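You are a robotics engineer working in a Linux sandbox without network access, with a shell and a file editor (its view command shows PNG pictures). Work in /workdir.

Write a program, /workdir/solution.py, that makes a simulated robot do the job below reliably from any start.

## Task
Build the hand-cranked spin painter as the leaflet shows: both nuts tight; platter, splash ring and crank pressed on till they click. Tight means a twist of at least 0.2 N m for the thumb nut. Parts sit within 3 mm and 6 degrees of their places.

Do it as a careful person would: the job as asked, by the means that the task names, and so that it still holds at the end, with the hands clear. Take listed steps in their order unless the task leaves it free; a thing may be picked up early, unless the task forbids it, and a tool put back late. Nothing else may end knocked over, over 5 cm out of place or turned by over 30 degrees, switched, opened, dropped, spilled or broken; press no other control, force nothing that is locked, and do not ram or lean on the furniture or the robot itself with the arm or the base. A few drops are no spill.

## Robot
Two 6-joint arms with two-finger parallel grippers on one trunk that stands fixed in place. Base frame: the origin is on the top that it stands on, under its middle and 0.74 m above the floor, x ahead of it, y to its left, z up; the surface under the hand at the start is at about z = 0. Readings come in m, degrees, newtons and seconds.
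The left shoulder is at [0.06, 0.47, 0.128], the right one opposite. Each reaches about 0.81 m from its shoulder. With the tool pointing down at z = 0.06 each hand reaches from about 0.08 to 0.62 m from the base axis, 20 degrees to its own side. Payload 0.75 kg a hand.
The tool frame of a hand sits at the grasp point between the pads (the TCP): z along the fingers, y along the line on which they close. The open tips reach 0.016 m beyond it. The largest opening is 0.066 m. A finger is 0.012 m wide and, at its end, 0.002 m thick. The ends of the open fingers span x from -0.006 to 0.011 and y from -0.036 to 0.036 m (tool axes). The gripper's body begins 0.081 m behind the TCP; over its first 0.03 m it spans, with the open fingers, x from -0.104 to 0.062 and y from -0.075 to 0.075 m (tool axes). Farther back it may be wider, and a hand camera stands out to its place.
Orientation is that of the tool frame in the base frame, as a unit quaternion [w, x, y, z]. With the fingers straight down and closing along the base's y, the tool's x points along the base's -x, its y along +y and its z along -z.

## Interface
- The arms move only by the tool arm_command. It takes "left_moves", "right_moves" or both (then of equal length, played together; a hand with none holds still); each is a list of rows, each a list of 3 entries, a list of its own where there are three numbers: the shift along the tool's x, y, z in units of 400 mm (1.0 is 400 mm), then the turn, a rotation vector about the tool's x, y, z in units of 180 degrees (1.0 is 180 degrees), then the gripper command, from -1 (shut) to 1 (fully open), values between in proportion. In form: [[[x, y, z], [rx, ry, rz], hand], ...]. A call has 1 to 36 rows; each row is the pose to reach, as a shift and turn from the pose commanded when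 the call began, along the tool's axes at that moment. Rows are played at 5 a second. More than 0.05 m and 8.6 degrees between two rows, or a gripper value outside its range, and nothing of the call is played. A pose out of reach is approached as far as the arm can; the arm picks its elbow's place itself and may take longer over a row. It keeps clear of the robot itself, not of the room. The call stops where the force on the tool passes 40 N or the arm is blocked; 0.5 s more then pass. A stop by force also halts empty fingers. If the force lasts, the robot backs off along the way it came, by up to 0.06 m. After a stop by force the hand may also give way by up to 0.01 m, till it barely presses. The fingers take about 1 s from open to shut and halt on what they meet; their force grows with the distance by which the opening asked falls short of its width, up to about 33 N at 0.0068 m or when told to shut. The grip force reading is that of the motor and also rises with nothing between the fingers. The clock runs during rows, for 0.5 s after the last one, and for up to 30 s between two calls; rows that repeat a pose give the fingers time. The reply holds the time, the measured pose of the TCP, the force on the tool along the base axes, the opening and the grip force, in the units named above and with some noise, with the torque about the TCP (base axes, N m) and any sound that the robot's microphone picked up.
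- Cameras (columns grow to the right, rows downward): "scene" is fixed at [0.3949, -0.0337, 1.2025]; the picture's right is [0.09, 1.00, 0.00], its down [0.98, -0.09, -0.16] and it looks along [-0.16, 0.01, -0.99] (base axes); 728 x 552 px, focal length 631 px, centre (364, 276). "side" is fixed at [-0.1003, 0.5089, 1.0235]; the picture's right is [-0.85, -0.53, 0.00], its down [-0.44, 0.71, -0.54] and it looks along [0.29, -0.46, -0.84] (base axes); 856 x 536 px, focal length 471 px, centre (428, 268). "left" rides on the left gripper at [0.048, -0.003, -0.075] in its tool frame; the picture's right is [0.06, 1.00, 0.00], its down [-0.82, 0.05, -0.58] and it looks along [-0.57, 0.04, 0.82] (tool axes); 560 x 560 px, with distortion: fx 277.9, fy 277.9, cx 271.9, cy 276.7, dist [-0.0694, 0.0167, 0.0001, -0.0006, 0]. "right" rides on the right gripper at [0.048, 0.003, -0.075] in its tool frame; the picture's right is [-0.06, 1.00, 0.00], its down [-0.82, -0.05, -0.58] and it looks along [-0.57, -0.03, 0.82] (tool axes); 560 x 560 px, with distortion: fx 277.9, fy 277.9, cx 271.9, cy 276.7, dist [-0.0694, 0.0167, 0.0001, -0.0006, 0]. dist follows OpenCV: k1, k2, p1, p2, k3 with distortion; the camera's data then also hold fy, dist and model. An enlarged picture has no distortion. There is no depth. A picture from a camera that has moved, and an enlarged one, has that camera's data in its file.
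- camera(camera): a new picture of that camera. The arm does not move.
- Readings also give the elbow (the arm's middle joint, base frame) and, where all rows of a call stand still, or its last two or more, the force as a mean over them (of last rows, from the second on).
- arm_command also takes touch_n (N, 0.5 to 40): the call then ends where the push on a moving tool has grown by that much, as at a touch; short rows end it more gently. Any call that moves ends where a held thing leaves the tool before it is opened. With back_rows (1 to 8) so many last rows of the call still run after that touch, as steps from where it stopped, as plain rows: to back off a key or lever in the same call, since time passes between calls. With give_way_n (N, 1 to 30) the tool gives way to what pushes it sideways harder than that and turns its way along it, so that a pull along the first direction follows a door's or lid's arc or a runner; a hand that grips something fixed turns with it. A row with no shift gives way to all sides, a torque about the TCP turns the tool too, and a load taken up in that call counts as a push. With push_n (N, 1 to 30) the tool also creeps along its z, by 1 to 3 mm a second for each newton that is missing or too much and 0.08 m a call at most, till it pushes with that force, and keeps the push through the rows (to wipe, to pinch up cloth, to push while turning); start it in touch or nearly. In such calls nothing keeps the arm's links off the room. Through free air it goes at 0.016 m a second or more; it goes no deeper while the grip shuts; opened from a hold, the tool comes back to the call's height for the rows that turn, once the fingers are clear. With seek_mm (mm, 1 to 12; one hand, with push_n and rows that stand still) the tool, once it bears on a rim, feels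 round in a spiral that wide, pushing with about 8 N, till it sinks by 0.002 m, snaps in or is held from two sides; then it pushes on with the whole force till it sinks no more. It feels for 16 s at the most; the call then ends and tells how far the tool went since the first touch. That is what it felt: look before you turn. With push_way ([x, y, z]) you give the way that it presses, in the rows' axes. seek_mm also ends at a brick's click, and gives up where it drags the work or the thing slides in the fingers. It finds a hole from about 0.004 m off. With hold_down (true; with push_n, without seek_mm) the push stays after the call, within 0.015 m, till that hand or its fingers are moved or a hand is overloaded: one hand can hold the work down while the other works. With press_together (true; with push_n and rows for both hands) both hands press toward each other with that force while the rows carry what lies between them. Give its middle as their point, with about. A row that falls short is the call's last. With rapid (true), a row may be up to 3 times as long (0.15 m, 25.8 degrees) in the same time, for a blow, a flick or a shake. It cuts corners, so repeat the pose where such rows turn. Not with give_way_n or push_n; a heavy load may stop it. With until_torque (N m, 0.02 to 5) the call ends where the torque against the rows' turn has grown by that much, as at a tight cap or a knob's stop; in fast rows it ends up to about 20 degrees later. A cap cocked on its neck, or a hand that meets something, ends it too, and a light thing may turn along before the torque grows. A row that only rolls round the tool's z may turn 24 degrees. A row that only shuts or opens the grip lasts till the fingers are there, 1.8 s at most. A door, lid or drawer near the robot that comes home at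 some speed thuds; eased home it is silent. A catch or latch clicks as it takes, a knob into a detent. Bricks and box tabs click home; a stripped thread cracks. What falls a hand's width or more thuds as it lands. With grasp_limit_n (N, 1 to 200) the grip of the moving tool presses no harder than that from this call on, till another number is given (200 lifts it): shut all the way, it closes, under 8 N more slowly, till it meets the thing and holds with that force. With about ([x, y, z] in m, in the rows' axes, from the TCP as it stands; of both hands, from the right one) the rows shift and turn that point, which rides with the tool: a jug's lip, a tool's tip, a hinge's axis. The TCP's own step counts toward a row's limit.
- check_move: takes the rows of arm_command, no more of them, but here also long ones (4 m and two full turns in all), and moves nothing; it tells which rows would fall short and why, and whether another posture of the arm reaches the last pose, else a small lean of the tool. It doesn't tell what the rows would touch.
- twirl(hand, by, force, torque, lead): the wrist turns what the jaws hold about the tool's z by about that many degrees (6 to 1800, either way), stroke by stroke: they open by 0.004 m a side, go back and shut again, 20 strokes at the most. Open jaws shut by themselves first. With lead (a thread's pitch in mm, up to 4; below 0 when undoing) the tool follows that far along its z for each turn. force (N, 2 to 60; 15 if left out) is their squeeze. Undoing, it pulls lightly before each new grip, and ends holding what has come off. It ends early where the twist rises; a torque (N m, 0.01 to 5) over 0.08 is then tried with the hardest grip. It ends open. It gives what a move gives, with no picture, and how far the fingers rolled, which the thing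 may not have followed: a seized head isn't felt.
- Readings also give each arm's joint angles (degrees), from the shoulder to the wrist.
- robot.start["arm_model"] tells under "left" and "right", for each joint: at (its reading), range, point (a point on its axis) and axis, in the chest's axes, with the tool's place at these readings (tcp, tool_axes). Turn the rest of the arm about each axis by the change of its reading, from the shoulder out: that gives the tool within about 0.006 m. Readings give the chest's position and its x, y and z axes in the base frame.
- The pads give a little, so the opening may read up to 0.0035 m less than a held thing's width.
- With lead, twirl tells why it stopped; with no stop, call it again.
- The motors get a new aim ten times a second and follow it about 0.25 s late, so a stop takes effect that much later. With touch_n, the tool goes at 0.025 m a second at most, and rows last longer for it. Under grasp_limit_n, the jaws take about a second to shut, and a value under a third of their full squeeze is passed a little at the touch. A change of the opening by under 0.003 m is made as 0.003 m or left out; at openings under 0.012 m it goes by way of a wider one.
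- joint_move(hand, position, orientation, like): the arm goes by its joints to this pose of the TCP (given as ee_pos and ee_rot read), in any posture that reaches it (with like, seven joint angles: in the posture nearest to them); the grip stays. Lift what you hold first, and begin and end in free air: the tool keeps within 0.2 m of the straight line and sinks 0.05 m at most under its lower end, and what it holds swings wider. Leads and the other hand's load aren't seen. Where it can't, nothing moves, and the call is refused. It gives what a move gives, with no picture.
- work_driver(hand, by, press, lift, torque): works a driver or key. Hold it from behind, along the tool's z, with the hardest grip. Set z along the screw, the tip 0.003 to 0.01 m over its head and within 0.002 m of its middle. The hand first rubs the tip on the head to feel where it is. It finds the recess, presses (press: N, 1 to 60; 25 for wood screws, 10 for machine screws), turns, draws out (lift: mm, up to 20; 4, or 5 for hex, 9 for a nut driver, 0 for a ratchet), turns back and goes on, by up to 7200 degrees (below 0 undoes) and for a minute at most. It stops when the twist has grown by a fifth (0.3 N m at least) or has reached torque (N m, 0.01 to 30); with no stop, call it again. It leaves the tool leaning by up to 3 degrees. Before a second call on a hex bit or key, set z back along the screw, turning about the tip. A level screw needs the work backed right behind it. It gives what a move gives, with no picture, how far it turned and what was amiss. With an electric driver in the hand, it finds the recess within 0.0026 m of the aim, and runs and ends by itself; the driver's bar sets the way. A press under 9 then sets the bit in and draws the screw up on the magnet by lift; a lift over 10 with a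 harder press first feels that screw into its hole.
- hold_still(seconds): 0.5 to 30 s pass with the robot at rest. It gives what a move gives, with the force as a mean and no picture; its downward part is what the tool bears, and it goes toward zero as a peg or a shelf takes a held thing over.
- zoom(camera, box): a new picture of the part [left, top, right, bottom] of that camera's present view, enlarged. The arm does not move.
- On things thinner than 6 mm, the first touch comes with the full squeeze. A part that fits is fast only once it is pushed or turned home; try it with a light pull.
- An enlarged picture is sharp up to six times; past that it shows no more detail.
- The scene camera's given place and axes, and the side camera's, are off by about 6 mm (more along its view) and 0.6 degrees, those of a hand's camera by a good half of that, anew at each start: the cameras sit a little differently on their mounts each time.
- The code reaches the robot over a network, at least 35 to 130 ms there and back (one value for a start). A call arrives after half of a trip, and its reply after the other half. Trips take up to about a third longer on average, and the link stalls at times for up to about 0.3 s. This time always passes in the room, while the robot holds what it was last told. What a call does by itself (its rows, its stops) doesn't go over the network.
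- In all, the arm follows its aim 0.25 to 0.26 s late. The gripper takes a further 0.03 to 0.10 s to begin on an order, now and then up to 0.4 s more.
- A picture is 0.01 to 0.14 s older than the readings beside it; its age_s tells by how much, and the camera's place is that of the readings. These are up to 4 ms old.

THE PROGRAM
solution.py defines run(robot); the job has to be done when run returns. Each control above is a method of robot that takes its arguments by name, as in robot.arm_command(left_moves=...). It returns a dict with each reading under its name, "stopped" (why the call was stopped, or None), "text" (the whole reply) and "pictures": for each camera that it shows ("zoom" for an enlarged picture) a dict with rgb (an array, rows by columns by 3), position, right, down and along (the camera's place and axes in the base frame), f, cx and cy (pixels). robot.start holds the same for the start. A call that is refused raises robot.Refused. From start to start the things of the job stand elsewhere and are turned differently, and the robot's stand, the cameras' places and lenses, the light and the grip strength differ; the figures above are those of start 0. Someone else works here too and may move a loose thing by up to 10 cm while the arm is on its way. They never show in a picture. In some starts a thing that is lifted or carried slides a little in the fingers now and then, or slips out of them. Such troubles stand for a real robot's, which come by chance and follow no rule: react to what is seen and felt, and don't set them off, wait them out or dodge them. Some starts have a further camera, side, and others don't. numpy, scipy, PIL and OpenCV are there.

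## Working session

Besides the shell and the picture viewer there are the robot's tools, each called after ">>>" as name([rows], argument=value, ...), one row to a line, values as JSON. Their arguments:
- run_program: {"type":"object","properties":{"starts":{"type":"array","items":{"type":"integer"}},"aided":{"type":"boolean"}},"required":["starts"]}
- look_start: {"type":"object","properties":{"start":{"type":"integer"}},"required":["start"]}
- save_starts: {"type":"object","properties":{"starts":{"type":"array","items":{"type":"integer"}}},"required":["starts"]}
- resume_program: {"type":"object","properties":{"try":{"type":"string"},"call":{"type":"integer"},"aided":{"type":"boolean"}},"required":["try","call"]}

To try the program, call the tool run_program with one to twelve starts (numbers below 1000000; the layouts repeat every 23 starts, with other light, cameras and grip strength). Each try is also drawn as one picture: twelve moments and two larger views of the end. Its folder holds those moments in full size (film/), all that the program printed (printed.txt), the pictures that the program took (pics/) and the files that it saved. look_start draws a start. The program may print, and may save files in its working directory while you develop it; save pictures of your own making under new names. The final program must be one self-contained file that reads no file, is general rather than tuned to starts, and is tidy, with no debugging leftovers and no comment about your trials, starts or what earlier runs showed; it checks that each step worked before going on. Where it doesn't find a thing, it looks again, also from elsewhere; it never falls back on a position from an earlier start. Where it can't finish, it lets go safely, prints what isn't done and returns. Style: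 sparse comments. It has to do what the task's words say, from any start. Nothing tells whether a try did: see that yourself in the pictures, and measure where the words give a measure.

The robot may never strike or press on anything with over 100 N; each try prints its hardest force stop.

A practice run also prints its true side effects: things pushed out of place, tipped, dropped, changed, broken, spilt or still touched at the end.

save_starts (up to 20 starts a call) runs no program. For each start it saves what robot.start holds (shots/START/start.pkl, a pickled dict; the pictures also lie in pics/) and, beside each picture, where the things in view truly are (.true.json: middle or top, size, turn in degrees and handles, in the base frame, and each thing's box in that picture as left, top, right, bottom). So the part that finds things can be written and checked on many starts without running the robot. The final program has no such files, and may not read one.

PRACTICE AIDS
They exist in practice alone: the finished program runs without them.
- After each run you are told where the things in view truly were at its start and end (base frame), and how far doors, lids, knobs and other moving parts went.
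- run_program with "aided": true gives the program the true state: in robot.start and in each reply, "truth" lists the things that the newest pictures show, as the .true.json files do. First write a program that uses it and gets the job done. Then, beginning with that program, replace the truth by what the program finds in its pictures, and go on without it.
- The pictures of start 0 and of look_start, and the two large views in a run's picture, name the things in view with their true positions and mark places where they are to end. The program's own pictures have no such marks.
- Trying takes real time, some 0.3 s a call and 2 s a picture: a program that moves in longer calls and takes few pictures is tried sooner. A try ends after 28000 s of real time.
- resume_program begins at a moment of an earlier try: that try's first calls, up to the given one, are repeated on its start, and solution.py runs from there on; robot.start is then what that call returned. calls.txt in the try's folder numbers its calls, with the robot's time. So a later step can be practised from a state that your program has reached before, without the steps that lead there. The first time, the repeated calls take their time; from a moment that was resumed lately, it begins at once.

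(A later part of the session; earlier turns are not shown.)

```bash
cd /workdir; cat src/h_survey.py src/f_find.py src/d_fit.py
```

```text
# ---------------------------------------------------------------- surveying the table

class Survey:
    """Calibrates the arms and keeps track of where the parts are."""

    # Hand poses for the left arm: place, yaw, pitch and roll. The right arm mirrors them.
    HIGH_VIEWS = [(0.30, 0.30, 0.18, 30, 0, 0), (0.30, 0.28, 0.17, 120, -10, 0), (0.22, 0.12, 0.2, 40, -20, 0)]
    LOW_VIEWS = [(0.19, 0.17, 0.14, 150, 0, 15), (0.16, 0.07, 0.14, 60, 20, 0), (0.18, 0.0, 0.135, 0, -10, -12),
                 (0.28, 0.02, 0.14, 100, 0, 0), (0.32, 0.25, 0.14, -50, 5, 10)]

    def __init__(self, robot):
        self.robot = robot
        self.arms = {side: Arm(robot, side) for side in ("left", "right")}
        self.fixed = {camera: Picture(data, camera) for camera, data in robot.start["pictures"].items()
                      if camera not in self.arms}
        self.calibration = Calibration(self.arms, self.fixed)
        self.room = Room(self.arms.values())
        self.tones, self.active = {}, None

    def go(self, arm, goal, width=None, load=()):
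        if not reachable(goal):
            raise Failed("a pose is out of reach")
        if self.active not in (None, arm):
            self.park()
        self.active = arm
        grip = None if width is None else arm.opening(width)
        reply = arm.travel(self.room.route(arm, goal, max(arm.width, width or 0), load), grip)
        if reply["stopped"] or norm(arm.tool()[:3, 3] - arm.tool(goal)[:3, 3]) > 0.025:
            raise Failed("the arm did not get where it was sent")

    @staticmethod
    def parked(arm):
        return arm.joints(tool_pose((0.36, 0.88 * arm.shoulder[1], 0.24), 0))

    def park(self):
        if self.active:
            self.go(self.active, self.parked(self.active), Arm.OPEN)
            self.active = None

    def fixed_view(self, camera, box=None):
        if box is None:
            data = self.robot.camera(camera=camera)["pictures"][camera]
        else:
            data = self.robot.zoom(camera=camera, box=[int(b) for b in box])["pictures"]["zoom"]
        picture = Picture(data, camera)
        picture.T, picture.table = self.calibration.pose(picture), self.tones.get(camera)
        picture.masks = placed([solid for arm in self.arms.values() for solid in arm.solids()], inv(picture.T))
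        return picture

    def overview(self):
        """Whole and enlarged views of the work area from the fixed cameras."""
        pictures = [self.fixed_view(camera) for camera in self.fixed]
        area = np.mgrid[-0.05:0.66:0.03, -0.62:0.56:0.03, 0:1].reshape(3, -1).T
        for whole in list(pictures):
            uv = whole.project(area)
            uv = uv[whole.inside(uv)]
            low, size = uv.min(0), np.ptp(uv, axis=0)
            count = 3 if whole.source == "scene" else 2
            for corner in itertools.product(np.linspace(0, 1 - 1.2 / count, count), repeat=2):
                tile = low + size * corner, low + size * np.add(corner, 1.2 / count)
                if np.all((uv > tile[0]) & (uv < tile[1]), 1).mean() > 0.04:
                    pictures.append(self.fixed_view(whole.source, np.concatenate(tile)))
        return pictures

    def hand_view(self, arm, target=None, radius=0.0):
        """A picture from the hand's camera, enlarged to this radius round a target."""
        box = None
        if target is not None:
            whole = arm.lens
            whole.T = arm.camera()
            half = np.clip(whole.f * radius / norm(target - whole.eye), whole.size[0] / 12, whole.size[0] / 2)
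            middle = np.clip(whole.project(target), half, whole.size - half)
            box = *(middle - half), *(middle + half)
        picture = arm.look(box)
        picture.table = self.tones.get(arm.side)
        return picture

    def tour(self, arm, views):
        side, pictures = np.sign(arm.shoulder[1]), []
        for x, y, z, yaw, pitch, roll in views:
            T = tool_pose((x, side * y, z), -side * yaw * DEG, pitch * DEG) @ turn(0, side * roll * DEG)
            q = arm.joints(T)
            if reachable(q) and self.room.clearance(arm, q, Arm.OPEN, self.room.obstacles()) > 0.02:
                with contextlib.suppress(Failed):
                    self.go(arm, q, Arm.OPEN)
                    arm.play([arm.aim])
                    pictures.append(self.hand_view(arm))
        return pictures

    def calibrate(self, pictures):
        for picture in pictures:
            self.calibration.add(picture)
        agreed = self.calibration.solve()
        for picture in pictures:
            picture.T = self.calibration.pose(picture)
        return agreed

    def set_tones(self, pictures):
        for source in {picture.source for picture in pictures} - set(self.tones):
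            self.tones[source] = np.median([table_tone(picture) for picture in pictures if picture.source == source
                                            and picture.f < 1.2 * min(p.f for p in pictures if p.source == source)], 0)
        for picture in pictures:
            picture.table = self.tones[picture.source]

    def prepare(self):
        for arm in self.arms.values():
            arm.travel([self.parked(arm)], 1.0)
        pictures = self.overview()
        self.set_tones(pictures)
        self.calibrate(pictures)
        self.room.leaflet = find_leaflet(pictures[:len(self.fixed)])
        for arm, views in itertools.product(self.arms.values(), (self.HIGH_VIEWS, self.LOW_VIEWS)):
            toured = self.tour(arm, views)
            agreed = self.calibrate(toured)
            pictures += toured
        self.park()
        if min(agreed.values()) < 4:
            raise Failed("the arms could not be calibrated")
        for picture in pictures:
            picture.T = self.calibration.pose(picture)
        self.set_tones(pictures)
        self.calibration.views.clear()
        self.take_stock(pictures, [*KIT, WASHER_REST, BRIDGE_REST])
        self.search(KIT)

    def take_stock(self, pictures, kinds):
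        """Adds the parts that these pictures show; where two claim one spot, the larger and surer one stays."""
        seen = [Part(*s) for s in ranked([s for picture in pictures for s in sightings(picture, kinds)]) if s[2] > 0.42]
        claims = sorted(self.room.parts + seen, key=lambda part: (not part.fitted, -part.score * part.kind.radius ** 0.2))
        rests = [part.footprint for part in claims if part.kind is WASHER_REST]
        taken, kept = self.room.taken(), []
        for part in claims:
            outline = part.footprint
            if not part.fitted:
                if any(overlap(outline, other) > 0.6 for other in taken) or any(
                        {part.kind, other.kind} not in STACKS and overlap(outline, theirs) > 0.3 for other, theirs in kept):
                    continue
                if part.kind is WASHER and part.T[2, 3] > 0.01 and not any(overlap(outline, rest) > 0.5 for rest in rests):
                    continue
            kept.append((part, outline))
        self.room.parts = [part for part, _ in kept]
        self.room.spread += [part.T[1, 3] for part in self.room.parts if part.score > SURE]

    def outlooks(self):
        """Pictures of the table from ever more places."""
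        self.park()
        yield self.overview()
        for arm in self.arms.values():
            yield self.tour(arm, [(0.3, 0.16, 0.24, 0, 0, 0)]) + self.overview()
        for arm, bearing in itertools.product(self.arms.values(), range(-25, 110, 32)):
            ahead = np.array([np.cos(bearing * DEG), -np.sin(bearing * DEG)])
            yield self.tour(arm, [(*(abs(arm.shoulder[:2]) + out * ahead), 0.2, bearing, pitch, 0)
                                  for out, pitch in ((0.28, -35), (0.44, -10))])

    def search(self, wanted):
        """Looks until so many parts of each kind are known with some certainty."""
        def missing():
            return [kind for kind, count in wanted.items()
                    if sum(part.kind is kind and part.score > SURE for part in self.room.parts) < count]

        outlooks = self.outlooks()
        while missing() and (pictures := next(outlooks, None)) is not None:
            self.take_stock(pictures, [*missing(), WASHER_REST])


# ---------------------------------------------------------------- finding parts

# Brightness, red over green and green over blue, as logarithms against the table: middle and tolerance.
PAINTS = {
    "table": ((-0.1, 0.0, 0.0), (0.7, 0.1, 0.12)),
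    "white": ((0.1, -0.15, -0.26), (0.7, 0.13, 0.15)),
    "cream": ((0.1, -0.13, -0.22), (0.7, 0.13, 0.13)),
    "black": ((-1.1, -0.11, -0.2), (0.85, 0.14, 0.17)),
    "sheen": ((-0.6, -0.14, -0.25), (1.1, 0.14, 0.18)),
    "brown": ((-0.65, 0.05, -0.13), (0.55, 0.13, 0.13)),
    "brass": ((-0.2, 0.03, 0.5), (0.9, 0.3, 0.36)),
    "yellow": ((-0.25, 0.0, 0.95), (0.8, 0.22, 0.5)),
    "red": ((-0.55, 0.72, -0.25), (0.8, 0.35, 0.25)),
    "blue": ((-0.75, -0.47, -0.57), (0.9, 0.28, 0.28)),
    "pink": ((-0.2, 0.33, -0.42), (0.8, 0.27, 0.22)),
    "green": ((-0.6, -0.42, 0.15), (0.9, 0.28, 0.28)),
}
WORK_AREA = np.array([[-0.14, -0.76], [0.74, 0.62]])


def table_tone(picture):
    spots = np.mgrid[0:0.5:0.01, -0.5:0.5:0.01, 0:1].reshape(3, -1).T
    tones = sample(picture.tones, picture.project(spots[in_sight(picture, spots, picture.blinds)]))
    return np.median(tones[(tones[:, 0] - tones[:, 2] > 0.15) & (tones[:, 1] > np.log(80))], 0)


def painted(picture, paint, points=None):
    """Where a picture has a paint's colour: at these points, or as a mask."""
    tones = picture.tones if points is None else sample(picture.tones, picture.project(points))
    middle, tolerance = np.float32(PAINTS[paint])
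    mix = np.float32([[1 / 3, 1, 0], [1 / 3, -1, 1], [1 / 3, 0, -1]])
    return ((((tones - picture.table) @ mix - middle) / tolerance) ** 2).sum(-1) < 1


def colour_share(kind, T, picture, others=()):
    points = np.concatenate([apply(T @ solid.at, solid.core) for solid in kind.coloured])
    seen = in_sight(picture, points, [*others, *picture.blinds, *placed(kind.solids[len(kind.coloured):], T) * (kind is CRANK)])
    return max(painted(picture, paint, points[seen]).mean() for paint in kind.paints) if seen.sum() > 3 else 0.0


def blobs(picture, paint):
    mask = cv2.morphologyEx(painted(picture, paint).astype(np.uint8), cv2.MORPH_OPEN, np.ones((2, 2), np.uint8))
    contours, nesting = cv2.findContours(mask, cv2.RETR_CCOMP, cv2.CHAIN_APPROX_SIMPLE)
    return [cv2.convexHull(c).astype(np.float32) for k, c in enumerate(contours)
            if nesting[0, k, 3] < 0 and cv2.contourArea(c) > 30]


def centroid(polygon):
    m = cv2.moments(polygon)
    return np.array([m["m10"], m["m01"]]) / max(m["m00"], 1e-9)


def guesses(kind, blob, picture):
    """Poses in which a part would look about like this patch of colour."""
    area, middle = cv2.contourArea(blob), centroid(blob)
    found = []
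    for rest in kind.rests:
        points = apply(rest, kind.coloured_hull)
        height = points[:, 2].mean()
        spot = picture.ground(middle, height)[0] * (1, 1, 0)
        if np.any(spot[:2] < WORK_AREA[0]) or np.any(spot[:2] > WORK_AREA[1]):
            continue
        span = kind.period if upright(rest) else 2 * np.pi
        trials = []
        for yaw in np.arange(0, span, 7.5 * DEG) if span > np.pi / 4 else [0.0]:
            T = shift(*spot) @ turn(2, yaw) @ shift(*-points.mean(0)[:2])
            shape = cv2.convexHull(picture.project(apply(T, points)).astype(np.float32))
            own, off = cv2.contourArea(shape), middle - centroid(shape)
            if not 0.15 < area / (own + 1) < 4:
                break
            both = cv2.intersectConvexConvex(shape + np.float32(off), blob)[0]
            T[:2, 3] += (spot - picture.ground(middle - off, height)[0])[:2]
            trials.append((both / (own + area - both), T @ rest))
        found += [trial for k, trial in enumerate(trials)
                  if trial[0] >= max(0.45, trials[k - 1][0], trials[(k + 1) % len(trials)][0])]
    found.sort(key=lambda trial: -trial[0])
    return [T for share, T in found[:6] if share > found[0][0] - 0.15]


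def upright(T):
    return T[2, 2] > 0.97


def judge(kind, T, picture, reach, others=()):
    """Fits a resting part near a pose. Returns the pose and how well its edges and its colour agree, from 0 to 1."""
    swing = min(kind.period / 2 if upright(T) else 1, 10 * DEG + 6 * DEG * (kind.radius < 0.1))
    T, edges = match(kind.solids, T, picture, [reach, reach, 0, 0, 0, swing], others=others)
    return T, edges, colour_share(kind, T, picture, others)


def sightings(picture, kinds):
    patches = {paint: blobs(picture, paint) for paint in {paint for kind in kinds for paint in kind.paints}}
    for kind in kinds:
        for blob in itertools.chain(*map(patches.get, kind.paints)):
            for guess in guesses(kind, blob, picture):
                whole = in_sight(picture, apply(guess, kind.coloured_hull), picture.blinds).mean()
                sharp = 2 * kind.radius * picture.f / norm(guess[:3, 3] - picture.eye)
                if whole > 0.7 and sharp > 13:
                    T, edges, colour = judge(kind, guess, picture, 4 * MM + 0.12 * kind.radius)
                    score = edges * min(1.0, colour / 0.7)
                    if score > 0.3:
                        yield kind, T, score * min(1.0, sharp / 30)


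def alike(kind, a, b):
    turned = wrap(yaw_of(a) - yaw_of(b), kind.period) if kind.period > np.pi / 4 else 0
    return norm(a[:3, 3] - b[:3, 3]) < 7 * MM and a[:3, 2] @ b[:3, 2] > 0.9 and abs(turned) < 20 * DEG


def ranked(seen):
    """The sightings, best first, each scored together with those that agree with it."""
    scored = []
    for kind, T, score in seen:
        support = sorted((s for other, U, s in seen if other is kind and alike(kind, T, U)), reverse=True)
        scored.append((kind, T, score + 0.25 * sum(support[1:4])))
    return sorted(scored, key=lambda sighting: -sighting[2])


def find_leaflet(pictures):
    """The foot of the leaflet: the pose that has paper on its sheet and bare table round its foot."""
    sheet = apply(turn(1, 30 * DEG), np.mgrid[0:1, -0.2:0.201:0.05, 0.01:0.2:0.06].reshape(3, -1).T)
    bare = np.r_[np.mgrid[-0.012:0, -0.2:0.201:0.04, 0:1].reshape(3, -1).T,
                 np.mgrid[-0.02:0.03:0.01, -0.222:0.23:0.444, 0:1].reshape(3, -1).T]
    places = np.mgrid[0.38:0.66:0.008, -0.32:0.25:0.008, 0:1].reshape(3, -1).T
    best = (-np.inf, None)
    masks = [[painted(picture, paint).astype(np.float32) for paint in ("table", "white")] for picture in pictures]
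    for yaw in np.arange(-12, 13, 3) * DEG:
        score = np.zeros(len(places))
        for picture, (table, white) in zip(pictures, masks):
            for points, mask in ((sheet, white - 2 * table), (bare, table - 2 * white)):
                uv = picture.project(places[:, None] + apply(turn(2, yaw), points))
                score += (sample(mask, uv) * picture.inside(uv)).mean(1)
        if score.max() > best[0]:
            best = score.max(), flat(*places[score.argmax()], yaw)
    foot = best[1]
    for picture in pictures[:1]:
        foot = match(LEAFLET, foot, picture, [0.02, 0.05, 0, 0, 0, 4 * DEG])[0]
    return foot


# ---------------------------------------------------------------- fitting shapes to pictures

def outline(solids, picture, others=()):
    """The pieces of edge that a picture shows, with their pixels and normals there."""
    pieces = np.concatenate([solid.edges(picture.eye) for solid in solids])
    pieces = pieces[in_sight(picture, pieces.mean(1), [*solids, *others, *picture.blinds])]
    ends = picture.project(pieces)
    return pieces.mean(1), unit(ends[:, 1] - ends[:, 0])[:, ::-1] * (1, -1)


def nudge(pivot, step):
    return pivot @ twist(step) @ inv(pivot)


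def pixel_shifts(picture, points, pivot, spread):
    uv = picture.project(points)
    return uv, np.array([picture.project(apply(nudge(pivot, row), points)) - uv
                         for row in np.diag(1e-3 * spread)]) * 1e3


def contrast(across, along):
    return np.maximum(across - along, 0) / (across + along + 0.07 ** 2)


def search(solids, T, picture, pivot, spread, others=()):
    """Tries a grid of small moves about the pivot. Returns the best pose, its score and the grid's steps."""
    points, normals = outline(placed(solids, T), picture, others)
    if len(points) < 10:
        return T, 0.0, spread
    every = 1 + len(points) // 160
    uv, shifts = pixel_shifts(picture, points[::every], pivot, spread)
    reach, cell = norm(shifts).mean(1), 1.0
    while np.prod(2 * np.floor(reach / cell) + 1) > 2500:
        cell *= 1.15
    counts = np.floor(reach / cell)
    grid = np.stack(np.meshgrid(*[np.arange(-n, n + 1) / max(n, 1) for n in counts]), -1).reshape(-1, 6)
    room = np.abs(shifts).sum(0) + 4 * cell
    low = np.maximum((uv - room).min(0), 0).astype(int)
    crop = picture.tones[low[1]:int((uv + room)[:, 1].max()), low[0]:int((uv + room)[:, 0].max())]
    if min(crop.shape[:2]) < 4 * cell:
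        return T, 0.0, spread
    crop = cv2.resize(crop, None, fx=1 / cell, fy=1 / cell, interpolation=cv2.INTER_AREA)
    gx, gy = cv2.Sobel(crop, -1, 1, 0, scale=0.25), cv2.Sobel(crop, -1, 0, 1, scale=0.25)
    xx, xy, yy = (gx * gx).sum(2), (gx * gy).sum(2), (gy * gy).sum(2)
    angles = np.arange(8, dtype=np.float32)[:, None, None] * np.pi / 8
    across = (xx + yy + (xx - yy) * np.cos(2 * angles)) / 2 + xy * np.sin(2 * angles)
    maps = contrast(across, xx + yy - across) * np.minimum(0.6 + across ** 2 / (across ** 2 + 0.002), 1.4)
    bins = np.round(np.arctan2(*normals[::every].T[::-1]) * 8 / np.pi).astype(int) % 8
    at = ((uv - low + 0.5 + np.tensordot(grid, shifts, 1)) / cell).astype(int)
    scores = maps[bins, at[..., 1].clip(0, len(xx) - 1), at[..., 0].clip(0, xx.shape[1] - 1)].mean(1)
    scores *= 1 - 0.04 * (grid ** 2).sum(1)
    return nudge(pivot, grid[scores.argmax()] * spread) @ T, scores.max(), spread / np.maximum(counts, 1)


def nearest_edges(picture, uv, normals, window):
    """How far along each normal the likeliest edge lies, and how clear it is."""
    steps = np.arange(-window - 1, window + 1.01, 0.25)
    spots = uv[:, None] + steps[:, None] * normals[:, None]
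    a, b, c = (sample(picture.tones, spots + k * normals[:, None, ::-1] * (1, -1)) for k in (-1, 0, 1))
    across = norm((a + b + c)[:, 8:] - (a + b + c)[:, :-8]) ** 2 / 9
    peak = np.pad((across[:, 1:-1] >= across[:, 2:]) & (across[:, 1:-1] >= across[:, :-2]), ((0, 0), (1, 1)))
    clear = peak * contrast(across, norm(a - c)[:, 4:-4] ** 2) * np.exp(-(steps[4:-4] / window) ** 2)
    return steps[4:-4][clear.argmax(1)], clear.max(1)


def refine(solids, T, pictures, pivot, spread, others=(), windows=(4, 3, 2, 2)):
    """Draws the shape's edges onto the pictures'. Returns the pose and the share of edges that were met."""
    x, start = np.zeros(6), T
    for window in windows:
        rows = []
        for picture in pictures:
            points, normals = outline(placed(solids, T), picture, others)
            if len(points) >= 10:
                uv, shifts = pixel_shifts(picture, points, pivot, spread)
                rows.append(((shifts * normals).sum(2).T, *nearest_edges(picture, uv, normals, window)))
        if not rows:
            return start, 0.0
        J, gaps, clear = map(np.concatenate, zip(*rows))
        weighted = J.T * clear / (1 + (2.5 * gaps / window) ** 2) * min(1, 100 / len(gaps))
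        x += np.linalg.solve(weighted @ J + 4 * np.eye(6), weighted @ gaps - 4 * x)
        T = nudge(pivot, x * spread) @ start
    return T, clear.mean()


def match(solids, T, picture, spread, pivot=None, others=()):
    """Finds a shape within `spread` (three shifts, three turns about the pivot) of a pose."""
    spread = np.array(spread, float)
    at = shift(*T[:3, 3]) if pivot is None else pivot
    found, _, steps = search(solids, T, picture, at, spread, others)
    at = shift(*found[:3, 3]) if pivot is None else pivot
    found = search(solids, found, picture, at, np.minimum(2 * steps, spread), others)[0]
    return refine(solids, found, [picture], at, spread, others)
```

```bash
cd /workdir; cat dev/mk.py dev/main.py dev/devwrap.py dev/s.sh dev/lg.py dev/vf.py dev/ed.py dev/x5.py; cat src/a_solids.py src/c_calib.py
```

```text
"""mk.py [last] | mk.py last run first [main]"""
import sys, glob, base64
a=sys.argv[1:]; last=int(a[0]) if a else 18
head="STATE, CALL, FIRST, LAST = None, 0, 0, %d\n"%last
if len(a)>2:
    f=sorted(glob.glob(f'/workdir/runs/{a[1]}/ck_{a[2]}_*.pkl'))[0]; call=int(f[:-4].split('_')[-1])
    head="STATE, CALL, FIRST, LAST = %r, %d, %d, %d\n"%(base64.b64encode(open(f,'rb').read()).decode(),call,int(a[2].rstrip('abc')),last); print('resume',a[1],'call',call)
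import os; main=os.environ.get("M","main")
open('/workdir/solution.py','w').write(''.join(open(f).read() for f in sorted(glob.glob('/workdir/src/*.py')))+open('/workdir/dev/devwrap.py').read()+head+open(f'/workdir/dev/{main}.py').read())

def run(robot):
    robot = Recorder(robot); t = time.time(); k = -1
    try:
        if STATE:
            ws = loads(base64.b64decode(STATE)); robot.n = CALL
        else:
            ws = Workshop(robot); ws.prepare(); ws.part(BASE).fitted = True
            for p in ws.room.parts: dbg(p.kind.name, pose(p.T), round(p.score, 2))
        for k in range(FIRST, LAST):
            checkpoint(ws, k); dbg('==== seat', k, SEATS[k].kind.name, 'real', round(time.time() - t), 'clock', robot.t)
            ws.persist(SEATS[k])
        checkpoint(ws, LAST); ws.park(); ws.overview(); print('done')
    except Exception:
        dbg(traceback.format_exc()); print(k, traceback.format_exc()[-80:]); checkpoint(ws, 'x')
    finally:
        robot.save()

import pickle, time, sys, os, io, base64, zlib, traceback
np.set_printoptions(precision=2, suppress=True, linewidth=220)
_LOGF = None
_R = None
def dbg(*a):
    global _LOGF
    if _LOGF is None: _LOGF = open('dbg.txt', 'w')
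    print(f'{_R.n if _R else 0:4d}', *a, file=_LOGF, flush=True)
def pose(T): return '[%.1f %.1f %.1f | %.1f tilt %.1f]' % (*(T[:3, 3] / MM), yaw_of(T) / DEG, np.arccos(np.clip(T[2, 2], -1, 1)) / DEG)
def six(d): return '(%.2f %.2f %.2f | %.2f %.2f %.2f)' % (*(d[:3] / MM), *(d[3:] / DEG))
def _named():
    out = {'K:' + k: v for k, v in globals().items() if isinstance(v, Kind)}
    out.update({'S:%d' % i: s for i, s in enumerate(SEATS)})
    out.update({'G:%s:%d' % (k.name, i): g for k, gs in GRIPS.items() for i, g in enumerate(gs)})
    out.update({'C:' + k: v for k, v in globals().items() if isinstance(v, type) and v.__module__ == Kind.__module__})
    out['robot'] = _R
    return out
def dumps(obj):
    ids = {id(v): k for k, v in _named().items() if v is not None}
    class P(pickle.Pickler):
        def persistent_id(s, o):
            if isinstance(o, np.ndarray) and o.ndim == 3 and o.shape[0] > 200 and o.shape[1] > 200: return 'none'
            return ids.get(id(o))
    f = io.BytesIO(); P(f).dump(obj); return zlib.compress(f.getvalue())
def loads(b):
    named = _named()
    class U(pickle.Unpickler):
        def persistent_load(s, k): return named.get(k)
    return U(io.BytesIO(zlib.decompress(b))).load()
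class Recorder:
    def __init__(s, robot):
        global _R
        _R = s
        s._r, s.start, s.Refused, s.log, s.n, s.npic = robot, robot.start, robot.Refused, [], 0, 0
        s.t = 0; s.fits = []
    def __getattr__(s, name):
        def call(**kw):
            s.n += 1
            r = getattr(s._r, name)(**kw)
            s.t = r.get('time', s.t)
            if name in ('camera', 'zoom'): s.npic += 1
            s.log.append((name, kw, {k: v for k, v in r.items() if k not in ('pictures', 'truth')}))
            ex = [x for x in r['text'].split('\n') if not x.startswith(('left_', 'right_', 'chest', 'time', 'left joints', 'right joints', 'taken', 'hardest', 'stops so')) and 'of its own' not in x]
            if ex and name not in ('camera', 'zoom', 'check_move'): dbg(f'   [{name}]', ' | '.join(ex)[:400])
            return r
        return call
    def save(s):
        pickle.dump(({k: v for k, v in s.start.items() if k != 'pictures'}, s.log), open('log.pkl', 'wb'))
        open('fits.pkl', 'wb').write(dumps(s.fits))
def checkpoint(ws, tag):
    views, links = ws.calibration.views, ws.calibration.links
    ws.calibration.views, ws.calibration.links = [], []
    open(f'ck_{tag}_{_R.n}.pkl', 'wb').write(dumps(ws))
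    ws.calibration.views, ws.calibration.links = views, links
_pic_init = Picture.__init__
def _pi(self, *a):
    _pic_init(self, *a); self.no = _R.npic if _R else 0; self.call = _R.n if _R else 0
Picture.__init__ = _pi
_match = match
def match(solids, T, picture, spread, pivot=None, others=()):
    out = _match(solids, T, picture, spread, pivot, others)
    f = sys._getframe(1); names = []
    while f: names.append(f.f_code.co_name); f = f.f_back
    if _R and 'sightings' not in names:
        bare = copy.copy(picture); bare.rgb = None; bare.__dict__.pop('tones', None)
        if 'find_work' in names: return out
        _R.fits.append(dict(by=names[:3], solids=solids, T=T, picture=bare, spread=spread, pivot=pivot, others=others, out=out))
        dbg('      fit', len(_R.fits) - 1, names[0] if names[0] != 'judge' else names[1], 'pic', picture.no, six(difference(out[0], T)), '%.2f' % out[1])
    return out
#!/bin/bash
# s.sh run : short log
grep -v '  approach\|  lower \|  carry\|fit .* \(feel\|inspect\|check\|find_leaflet\)' /workdir/runs/$1*/dbg.txt | sed 's/np.float64//g; s/array//g' | cut -c1-${2:-210}
import sys,pickle,numpy as np
np.set_printoptions(precision=2, suppress=True, linewidth=220)
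run,a,b=sys.argv[1],int(sys.argv[2]),int(sys.argv[3]); off=int(sys.argv[4]) if len(sys.argv)>4 else 0
st,log=pickle.load(open(f'/workdir/runs/{run}/log.pkl','rb'))
for i,(n,kw,r) in enumerate(log):
    k=i+1+off
    if a<=k<=b and n not in('zoom','camera','check_move'):
        side=kw.get('hand') or ('left' if 'left_moves' in kw else 'right'); mv=kw.get(side+'_moves')
        print(k,n[:5],side[0],len(mv) if mv else '', np.array(mv[-1][0])*400 if mv else '', 'pos',np.array(r[side+'_ee_pos'])*1e3,'q',np.delete(r[side+'_joint angles'],2),'F',r[side+'_force'],'w %.1f'%(r[side+'_grip_width']*1e3), r['stopped'] or '')
import sys; sys.path.insert(0,'/workdir/dev')
from lib import *
a=sys.argv[1:]
viewfits(a[0],[int(x) for x in a[1].split(',')],cols=int(a[2]) if len(a)>2 else 3,size=int(a[3]) if len(a)>3 else 500,plain=len(a)>4)
def sub(f, a, b):
    f='/workdir/src/'+f; s=open(f).read(); assert s.count(a)==1, (f, a[:50], s.count(a)); open(f,'w').write(s.replace(a,b))
def between(f, a, b, new):
    f='/workdir/src/'+f; s=open(f).read(); i=s.index(a); j=s.index(b,i) if b else len(s); open(f,'w').write(s[:i]+new+s[j:])

def run(robot):
    global HOP, PUSH
    robot = Recorder(robot); t = time.time(); k = -1; rng = np.random.default_rng(5)
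    try:
        ws = Workshop(robot); ws.prepare(); ws.part(BASE).fitted = True
        for k in (6, 7, 8):
            seat = SEATS[k]; dbg('==== seat', k)
            for attempt in range(3):
                try:
                    plan = ws.plan(seat); arm = plan.arm; part = plan.part
                    if not plan.seat: ws.take(plan); ws.set_down(plan.goal, plan.place.tool); continue
                    ws.go(arm, plan.place.hover, plan.grip.opening); ws.sight(seat); ws.take(plan); break
                except Failed as e:
                    dbg('TROUBLE', e); ws.regroup(seat)
            rise = ws.room.rise(part, ws.goal(seat))
            goal = ws.enter(seat, ws.carry(ws.goal(seat), plan.place.tool, rise, ws.leeway(seat.kind)), plan.place.tool)
            ledge = 61 * MM - goal[2, 3]
            for n in range(9):
                HOP, PUSH = ((0, 4), (4, 5), (0, 6))[n % 3]
                try: size = ws.sink(goal, max(MM, ledge - 9 * MM))
                except Failed: size = 9
                dbg('RESULT', seat.kind.name, 'hop', HOP, 'push', PUSH, 'size', size, 'at', (ws.carried - goal)[:2, 3] / MM)
                if n < 8: ws.lift(goal[2, 3] + ledge + 7 * MM - ws.carried[2, 3])
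            ws.sink(goal, MM); ws.release(goal, rise); ws.check(seat, part)
    except Exception:
        dbg(traceback.format_exc()); print(k, traceback.format_exc()[-80:])
    finally:
        robot.save()


# ---------------------------------------------------------------- solids

def circle(radius, n=None):
    a = np.linspace(0, 2 * np.pi, (n or int(np.clip(3 * radius, 20, 96))) + 1)
    return radius * np.c_[np.cos(a), np.sin(a)]


def polygon(radius, sides, phase=0.0):
    """A regular outline with its flats at this radius, in pieces of about 2 mm."""
    a = np.linspace(0, 2 * np.pi, sides + 1) + phase * DEG
    corners = radius / np.cos(np.pi / sides) * np.c_[np.cos(a), np.sin(a)]
    pieces = int(norm(corners[1] - corners[0]) / 2.3)
    return np.concatenate([np.linspace(p, q, pieces, False) for p, q in zip(corners, corners[1:])] + [corners[:1]])


def loop(outline, z):
    points = np.c_[outline, np.full(len(outline), z)]
    return np.stack([points[:-1], points[1:]], 1)


def line(a, b, n):
    points = np.linspace(a, b, n + 1)
    return np.stack([points[:-1], points[1:]], 1)


def teeth(count, tip):
    """Flanks of a gear's teeth, the first tooth along x."""
    widths = (1.2, 1.4, 1.2, 0.5) if count < 20 else (2.0, 1.75, 1.3, 0.6)
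    flank = np.c_[tip - np.array([4.6, 3.2, 1.7, 0.1]), widths]
    tooth = np.concatenate([loop(flank, 0), loop(flank * (1, -1), 0), loop([[tip, -0.4], [tip, 0.4]], 0)])
    return np.concatenate([apply(turn(2, 2 * np.pi * k / count), tooth) for k in range(count)])


class Solid:
    """A piece of a shape: its edges, what it hides and how far points are from it."""

    SKIN = 0.2 * MM
    at = np.eye(4)

    def moved(self, T):
        other = copy.copy(self)
        other.at = T @ self.at
        return other

    def edges(self, eye):
        return apply(self.at, self.own_edges(apply(inv(self.at), eye)))

    def own_edges(self, eye):
        return self.lines

    def showing(self, *loops):
        """The same solid, with only these outlines (mm), each at its height, for edges."""
        self.lines = np.concatenate([loop(outline, z) for outline, z in loops]) * MM
        return self

    def hides(self, points, eye):
        back = inv(self.at)
        start = apply(back, points)
        return self.crosses(start, apply(back, eye) - start)

    def distance(self, points):
        return self.gap(apply(inv(self.at), points))


class Round(Solid):
    """A cylinder about z, in mm; it may be bored, bevelled at the top, or toothed."""

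    def __init__(self, radius, low, high, bore=0.0, bevel=0.0, x=0.0, count=0):
        self.at, self.toothed = shift(x * MM), count > 0
        self.radius, self.low, self.high, self.bore, self.bevel = np.array([radius, low, high, bore, bevel]) * MM
        if count:
            lines = [teeth(count, radius) + (0, 0, high)]
        else:
            lines = [loop(circle(radius), z) for z in (low, high - bevel)]
        if bevel:
            lines.append(loop(circle(radius - bevel), high))
        if bore:
            lines += [loop(circle(bore), z) for z in (low, high)]
        self.lines = np.concatenate(lines) * MM
        self.core = np.concatenate([loop(circle(bore + (radius - bore) * k, 12), low + (high - low) * h)[:, 0]
                                    for k, h in ((0.4, 0.9), (0.65, 0.5))]) * MM
        self.hull = np.concatenate([loop(circle(radius), z)[::2, 0] for z in
                                    np.linspace(low, high, 2 + int((high - low) / 12))]) * MM

    def own_edges(self, eye):
        away = norm(eye[:2])
        if self.toothed or self.high - self.low < 5 * MM or away < 1.5 * self.radius:
            return self.lines
        n = 1 + int((self.high - self.low) / (1.5 * MM))
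        sides = [self.radius * np.array([np.cos(a), np.sin(a)])
                 for a in np.arctan2(eye[1], eye[0]) + np.array([-1, 1]) * np.arccos(self.radius / away)]
        return np.concatenate([self.lines] + [line([*p, self.low], [*p, self.high - self.bevel], n) for p in sides])

    def crosses(self, start, way):
        ends = np.array([[self.low + self.SKIN], [self.high - self.bevel - self.SKIN]])
        t = np.sort(np.clip((ends - start[:, 2]) / (way[:, 2] + 1e-12), 0, 1), 0)
        p, d = start[:, :2], way[:, :2]
        nearest = np.clip(-(p * d).sum(1) / ((d * d).sum(1) + 1e-12), t[0], t[1])
        r = norm(p + d * np.stack([nearest, t[0], t[1]])[..., None])
        outer = self.radius - (5.5 * MM if self.toothed else self.SKIN)
        return (t[1] > t[0]) & (r[0] < outer) & (r[1:].max(0) > self.bore + self.SKIN)

    def gap(self, points):
        r, z = norm(points[..., :2]), points[..., 2]
        across = np.maximum(r - self.radius, self.bore - r) if self.bore else r - self.radius
        along = np.maximum(self.low - z, z - self.high)
        return np.hypot(across.clip(0), along.clip(0)) + np.maximum(across, along).clip(max=0)


class Convex(Solid):
    """The hull of some corners, in mm."""

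    def __init__(self, corners):
        self.hull = np.array(corners) * MM
        self.planes = np.unique(ConvexHull(self.hull).equations.round(7), axis=0)

    def crosses(self, start, way):
        slope = way @ self.planes[:, :3].T + 1e-12
        t = -(start @ self.planes[:, :3].T + self.planes[:, 3] + self.SKIN) / slope
        return np.where(slope < 0, t, 0).max(1).clip(0) < np.where(slope > 0, t, 1).min(1).clip(max=1)

    def gap(self, points):
        beyond = points @ self.planes[:, :3].T + self.planes[:, 3]
        return beyond.max(-1)


class Block(Convex):
    """A box between two corners, in mm, with round holes (x, radius) along its middle."""

    def __init__(self, low, high, holes=()):
        corners = np.array(list(itertools.product(*zip(low, high))), float)
        super().__init__(corners)
        self.lines = np.concatenate(
            [line(a, b, int(np.clip(norm(a - b) / 2.5, 3, 40))) for a, b in itertools.combinations(corners, 2)
             if np.count_nonzero(a - b) == 1] +
            [loop(circle(r) + (x, 0), high[2]) for x, r in holes]) * MM
        shares = np.array(list(itertools.product(np.linspace(0.1, 0.9, 8), (0.2, 0.5, 0.8), [0.8])))
        self.core = (corners[0] + (corners[-1] - corners[0]) * shares) * MM
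        self.hull = self.lines[::2, 0]


def box(low, high):
    return Convex(list(itertools.product(*zip(low, high))))


def placed(solids, T):
    return [solid.moved(T) for solid in solids]


def hull(solids):
    return np.concatenate([apply(solid.at, solid.hull) for solid in solids])


def in_sight(picture, points, solids):
    seen = picture.inside(picture.project(points)) & ((points - picture.eye) @ picture.T[:3, 2] > 0.02)
    for solid in solids:
        if seen.any():
            seen[seen] = ~solid.hides(points[seen], picture.eye)
    return seen

# ---------------------------------------------------------------- calibration

def landmarks(picture):
    """Marks on the table top, found in a view straightened onto it."""
    reach = 1.6 * picture.eye[2] if picture.joints is not None else 3.0
    border = picture.ground(np.array(list(itertools.product((0, 0.5, 1), repeat=2))) * picture.size)
    low = np.maximum(np.maximum(border.min(0), picture.eye - reach)[:2], (-0.15, -0.7))
    high = np.minimum(np.minimum(border.max(0), picture.eye + reach)[:2], (0.7, 0.7))
    if np.any(high - low < 0.03):
        return None
    cell = max(0.7 * MM, np.sqrt(np.prod(high - low)) / 600)
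    grid = np.stack(np.meshgrid(*map(np.arange, low, high, (cell, cell)), [0.0], indexing="ij"), -1)[:, :, 0]
    uv = picture.project(grid)
    image = cv2.GaussianBlur(sample(picture.rgb, uv), (0, 0), 1.0).astype(np.float32) + 8
    usable = picture.inside(uv) & (image.max(2) > 75) & (norm((grid - picture.eye)[..., :2]) < reach)
    if usable.sum() < 1000:
        return None
    hue = np.diff(np.log(image), axis=2)
    grey = np.clip(250 * norm((hue - np.median(hue[usable], 0)) * (1.5, 1)), 0, 255).astype(np.uint8)
    mask = cv2.erode(usable.astype(np.uint8), np.ones((11, 11)))
    keys, looks = cv2.SIFT_create(700, contrastThreshold=0.015, enable_precise_upscale=True).detectAndCompute(grey, mask)
    if len(keys) < 10:
        return None
    places = low + cell * np.array([k.pt[::-1] for k in keys])
    return places, looks, picture.rays(picture.project(np.c_[places, np.zeros(len(places))]))


def shared_marks(a, b):
    pairs = np.array([(m.queryIdx, m.trainIdx) for m, n in cv2.BFMatcher().knnMatch(a[1], b[1], k=2)
                      if m.distance < 0.8 * n.distance], int).reshape(-1, 2)
    pairs = pairs[norm(a[0][pairs[:, 0]] - b[0][pairs[:, 1]]) < 0.08]
    if len(pairs) < 10:
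        return None
    H, good = cv2.findHomography(a[0][pairs[:, 0]] / MM, b[0][pairs[:, 1]] / MM, cv2.RANSAC, 0.8)
    if H is None or good.sum() < 10:
        return None
    pairs = pairs[good.ravel() > 0]
    pairs = pairs[::1 + len(pairs) // 40]
    return a[2][pairs[:, 0]], b[2][pairs[:, 1]]


class Calibration:
    """Joint offsets and camera poses that make all views of the table agree."""

    ARM = np.r_[[3 * DEG] * 6, [3 * MM] * 3, [0.4 * DEG] * 3, [0.1 * DEG] * 3, 7 * MM, 7 * MM, 3 * MM, [0.5 * DEG] * 2]
    FIXED = np.r_[[6 * MM] * 3, [0.6 * DEG] * 3]

    def __init__(self, arms, fixed):
        self.arms = arms
        self.spread = np.concatenate([self.ARM] * len(arms) + [self.FIXED] * len(fixed))
        ends = np.cumsum([0] + [len(self.ARM)] * len(arms) + [len(self.FIXED)] * len(fixed))
        self.slots = dict(zip([*arms, *fixed], map(slice, ends, ends[1:])))
        self.values = np.zeros(len(self.spread))
        self.views, self.links = [], []

    def pose(self, picture, values=None):
        own = (self.values if values is None else values)[self.slots[picture.source]]
        if picture.source in self.arms:
            return self.arms[picture.source].camera(picture.joints, own)
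        return picture.given @ twist(own)

    def add(self, picture):
        marks = landmarks(picture)
        if marks is None:
            return
        for k, (other, theirs) in enumerate(self.views):
            if picture.source in self.arms or other.source != picture.source:
                shared = shared_marks(marks, theirs)
                if shared:
                    self.links.append((len(self.views), k, *shared))
        self.views.append((picture, marks))

    def gaps(self, values):
        poses = [self.pose(picture, values) for picture, _ in self.views]
        return np.concatenate([on_plane(poses[i], a) - on_plane(poses[j], b)
                               for i, j, a, b in self.links])[:, :2].ravel() / (0.5 * MM)

    def solve(self):
        """Returns, for each arm, how many of its views agree with another one."""
        if not self.links:
            return dict.fromkeys(self.arms, 0)
        x = self.values / self.spread
        for scale in (40, 20, 10, 5, 2.5, 1.5, 1, 1, 1):
            r = self.gaps(x * self.spread)
            J = np.array([self.gaps((x + d) * self.spread) - r for d in 1e-4 * np.eye(len(x))]) / 1e-4
            weighted = J / (1 + (r / scale) ** 2)
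            x -= np.linalg.solve(weighted @ J.T + np.eye(len(x)), weighted @ r + x)
        self.values = x * self.spread
        for side, arm in self.arms.items():
            arm.error = self.values[self.slots[side]]
        for picture, _ in self.views:
            picture.T = self.pose(picture)
        pieces = np.split(np.abs(self.gaps(self.values)), np.cumsum([2 * len(a) for _, _, a, _ in self.links]))
        agreed = {k for link, r in zip(self.links, pieces) if np.median(r) < 1.5 for k in link[:2]}
        return {side: sum(self.views[k][0].source == side for k in agreed) for side in self.arms}
```

View /workdir/start0/pics/000_scene.png

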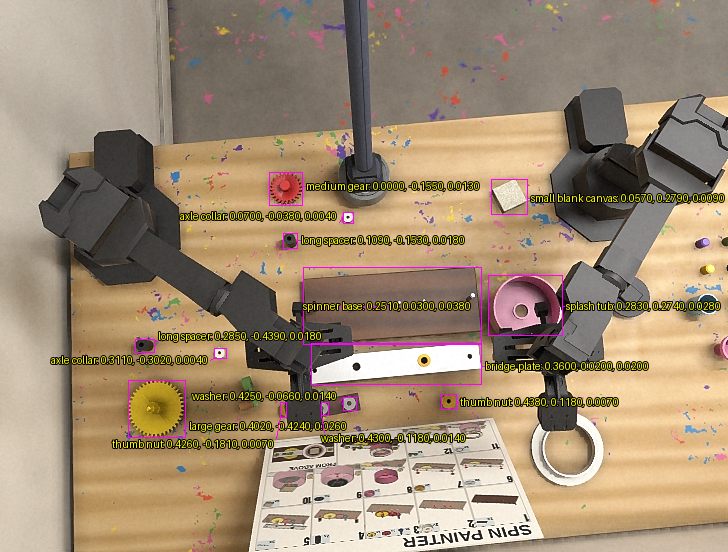

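```bash
cd /workdir; grep '====' runs/025_start1/dbg.txt; awk '/==== seat 14/,0' runs/025_start1/dbg.txt | grep -v '  approach\|  carry\|fit .* \(feel\|inspect\|check\|find_leaflet\)' | sed 's/np.float64//g; s/array//g' | cut -c1-170 | head -120
```

```text
  69 ==== seat 0 axle collar real 119 clock 98.9
 107 ==== seat 1 axle collar real 169 clock 157.0
 147 ==== seat 2 axle collar real 216 clock 197.5
 178 ==== seat 3 small gear real 258 clock 230.7
 219 ==== seat 4 medium gear real 307 clock 271.8
 255 ==== seat 5 large gear real 355 clock 310.2
 296 ==== seat 6 long spacer real 407 clock 349.1
 333 ==== seat 7 long spacer real 456 clock 390.5
 371 ==== seat 8 bridge plate real 528 clock 435.2
 408 ==== seat 9 washer real 616 clock 480.1
 454 ==== seat 10 washer real 823 clock 536.2
 493 ==== seat 11 thumb nut real 893 clock 582.4
 720 ==== seat 12 thumb nut real 2107 clock 928.0
 892 ==== seat 13 splash tub real 2675 clock 1171.6
 934 ==== seat 14 platter real 2718 clock 1218.4
 982 ==== seat 15 small blank canvas real 2855 clock 1270.2
1020 ==== seat 16 splash ring real 2916 clock 1313.8
1057 ==== seat 17 crank real 3038 clock 1355.5
 934 ==== seat 14 platter real 2718 clock 1218.4
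 934 plan platter [407.2 460.8 0.0 | 71.7 tilt 0.0] direct left 0.0 0.0 0.0 [ -0.   9. 118.  -3.  52.  15.] [-57.  13.  96.  -3.  70.  29.] 0.0
 936       fit 139 track pic 162 (-0.32 0.37 0.00 | 0.00 0.00 0.07) 0.67
 937       fit 140 sight pic 163 (0.03 0.04 0.00 | 0.00 0.00 -2.67) 0.52
 939 inspect platter [409.1 460.3 0.0 | 71.1 tilt 0.0] 0.43
 946 grasp width 0.032 0.034 33.4
 948 feel platter (-0.25 -0.57 0.33 | -0.14 0.79 -1.54) 0.49 width 0.032
 950 feel platter (0.04 -0.03 0.07 | -0.10 0.20 0.77) 0.47 width 0.032
 963    lower [0.02 0.69 8.9 ] [ 2.4 -3.6  0.2]
 964    lower [-0.14 -0.27  7.02] [ 1.5 -1.1  1.7]
 965    lower [-0.02 -0.37  4.4 ] [ 1.5 -1.5  1.8]
 966    lower [-0.27  0.1   1.84] [ 1.  -0.4  2.5]
 967    lower [-0.38 -0.1   0.77] [0.2 0.2 2.5]
 968    lower [-0.63 -0.03  0.25] [ 0.9 -1.   5.8]
 968 entered 0.25302263344917364 (-0.63 -0.03 0.25 | -0.34 0.14 -1.39)
 969    press 6 (-0.68 0.27 -0.13 | 0.00 -0.17 -0.32) [-0.3 -1.1  5.6] ['stopped', 'text', 'time', 'stops so far', 'pictures']
 970    press 10 (-0.86 0.24 -0.34 | -0.01 -0.17 -0.23) [ 0.2 -2.1 12.7] ['stopped', 'text', 'time', 'stops so far', 'pictures']
 971    press 14 (-0.93 0.22 -0.45 | -0.05 -0.10 -0.27) [ 0.5 -0.1 15.5] ['stopped', 'text', 'time', 'stops so far', 'pictures']
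 972    press 18 (-1.04 0.24 -0.63 | -0.02 -0.08 -0.28) [ 0.6 -1.7 20.1] ['stopped', 'text', 'time', 'stops so far', 'pictures']
 973    press 22 (-1.11 0.39 -0.67 | -0.06 -0.11 -0.27) [ 0.4 -1.7 22.3] ['stopped', 'text', 'time', 'stops so far', 'pictures']
 974    [arm_command] heard: snap
 974    press 26 (-1.10 0.16 -1.49 | -0.10 -0.13 -0.28) [ 2.2 -3.8 26.4] ['stopped', 'text', 'time', 'heard', 'stops so far', 'pictures']
 975    press 30 (-1.11 0.07 -1.58 | -0.10 -0.12 -0.29) [ 2.5 -2.4 31.5] ['stopped', 'text', 'time', 'stops so far', 'pictures']
 976    press 34 (-1.08 -0.08 -1.70 | -0.15 -0.15 -0.29) [ 2.2 -3.4 34.3] ['stopped', 'text', 'time', 'stops so far', 'pictures']
 977    press 37 (-1.18 -0.07 -1.79 | -0.13 -0.14 -0.30) [ 2.1 -2.6 34.9] ['stopped', 'text', 'time', 'stops so far', 'pictures']
 978    relieved (-1.20 0.08 -1.06 | -0.10 -0.12 -0.30) [-1.   1.9 -0.3]
 981       fit 144 track pic 167 (0.14 -0.13 0.00 | 0.00 0.00 0.11) 0.67
 982 check platter (0.02 -0.01 -0.36 | 0.36 -0.44 0.25) 0.43
 982 ==== seat 15 small blank canvas real 2855 clock 1270.2
 982 plan small blank canvas [143.3 103.5 0.0 | 60.4 tilt 0.0] direct left 1.6 1.0 0.6 [-77.  14. 113.  -3.  51. 129.] [-57.  12.  96.  -3.  70.  29.] 0.1
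 984       fit 146 track pic 169 (0.08 -0.05 0.00 | 0.00 0.00 -0.04) 0.64
 985       fit 147 sight pic 170 (0.01 -0.07 0.00 | 0.00 0.00 -2.24) 0.46
 987 inspect small blank canvas [143.3 103.4 0.0 | 60.3 tilt 0.0] 0.41
 998 grasp width 0.0497 0.0498 9.8
1000 feel small blank canvas (-0.96 -0.77 0.26 | -0.14 -0.04 0.01) 0.66 width 0.0497
1002 feel small blank canvas (0.08 -0.05 -0.08 | 0.22 0.20 -0.00) 0.79 width 0.0497
1012    lower [-0.33 -0.06  4.23] [ 2.5 -2.9  1.3]
1013    lower [-0.9  -0.77  2.58] [ 1.6 -2.6  6.5]
1014 wiggled (-1.09 1.04 -0.97 | 0.77 -0.50 179.62) [ 1.  -2.6  0.4]
1014 entered -0.9713617330607272 (-1.09 1.04 4.03 | 0.32 0.49 0.56)
1015    lower [-0.04 -0.34  2.55] [-0.8  0.8  2.4]
1016    lower [ 0.   -0.45  0.58] [-2.8  3.  -0.8]
1016 lowered 0.5827335228778263 (0.00 -0.45 1.58 | 0.19 0.40 0.47)
1019       fit 151 track pic 174 (-0.24 0.17 0.00 | 0.00 0.00 0.09) 0.69
1020 check small blank canvas (0.37 -0.80 -2.18 | 0.02 0.01 0.65) 0.60
1020 ==== seat 16 splash ring real 2916 clock 1313.8
1020 plan splash ring [447.5 294.7 0.0 | 0.0 tilt 0.0] direct left 1.2 0.0 1.2 [-30.  22. 100.  -3.  57.  -3.] [-60.  19.  82.  -3.  78. -64.] 0.1
1022       fit 153 track pic 176 (-0.00 -0.05 0.00 | 0.00 0.00 -0.04) 0.72
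1023       fit 154 sight pic 177 (-0.11 -0.09 0.00 | 0.00 0.00 -0.00) 0.83
1025 inspect splash ring [448.3 294.5 0.0 | 0.0 tilt 0.0] 0.61
1032 grasp width 0.0018 0.0032 33.3
1034 feel splash ring (-0.77 -1.05 0.49 | 0.94 -0.51 -0.00) 0.53 width 0.0018
1036 feel splash ring (-0.08 -0.06 0.09 | 0.09 0.22 0.00) 0.55 width 0.0018
1042    lower [-0.08 -0.57  5.95] [ 0.7 -2.7  1.7]
1043    lower [ 1.68 -0.47  3.68] [ 4.  -4.6  6.3]
1043 entered 3.680364183590315 (1.68 -0.47 3.68 | -1.02 -0.69 -0.10)
1044    press 6 (1.89 -0.09 3.82 | -0.45 -0.26 0.03) [-2.   5.4  5.6] ['stopped', 'text', 'time', 'stops so far', 'pictures']
1045    press 10 (1.97 -0.26 3.77 | -0.39 -0.23 0.03) [-0.9  2.2 10.5] ['stopped', 'text', 'time', 'stops so far', 'pictures']
1046    press 14 (2.06 -0.58 3.51 | -0.44 -0.12 0.11) [-1.6  3.7 12.9] ['stopped', 'text', 'time', 'stops so far', 'pictures']
1047    press 18 (0.69 -1.69 2.79 | -0.53 0.29 0.16) [-3.6  4.2 16. ] ['stopped', 'text', 'time', 'stops so far', 'pictures']
1048    press 22 (0.90 -2.39 0.32 | -0.30 0.16 -0.03) [-1.   2.5 18.7] ['stopped', 'text', 'time', 'stops so far', 'pictures']
1049    press 26 (0.90 -2.61 0.25 | -0.37 0.22 0.02) [ 0.   2.4 29.1] ['stopped', 'text', 'time', 'stops so far', 'pictures']
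1050    press 30 (1.01 -2.85 0.10 | -0.43 0.19 0.02) [-1.7  5.9 30.2] ['stopped', 'text', 'time', 'stops so far', 'pictures']
1051    press 34 (1.03 -2.90 0.04 | -0.49 0.20 0.05) [-3.3  6.9 32. ] ['stopped', 'text', 'time', 'stops so far', 'pictures']
1052    press 37 (1.12 -3.09 0.01 | -0.52 0.18 0.04) [-0.4  3.7 37.5] ['stopped', 'text', 'time', 'stops so far', 'pictures']
1053    relieved (0.99 -2.35 0.89 | -0.44 0.21 0.07) [-1.7  3.   0. ]
1056       fit 158 track pic 181 (0.06 0.09 0.00 | 0.00 0.00 -0.03) 0.65
1057 check splash ring (0.03 -2.11 2.21 | 1.58 -2.71 0.03) 0.52
1057 ==== seat 17 crank real 3038 clock 1355.5
1057 plan crank [490.1 -322.4 12.0 | 164.9 tilt 90.0] relay [350.0 -225.0 0.0 | 180.0 tilt 0.0] right 22.2 15.0 7.2 [ 38.  52.  62. -30. 106. 153.] [ 22.   4. 137.  65.  
1060 inspect crank [490.3 -322.3 12.0 | 165.6 tilt 90.0] 0.32
1060 Traceback (most recent call last):
  File "solution.py", line 1762, in run
    ws.fit(SEATS[k])
    ~~~~~~^^^^^^^^^^
  File "solution.py", line 1672, in fit
    self.take(plan)
    ~~~~~~~~~^^^^^^
  File "solution.py", line 1438, in take
    self.inspect(part)
    ~~~~~~~~~~~~^^^^^^
  File "solution.py", line 1404, in inspect
    raise Failed(f"the {kind.name} was not where it had been seen")
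<run_path>.Failed: the crank was not where it had been seen
```

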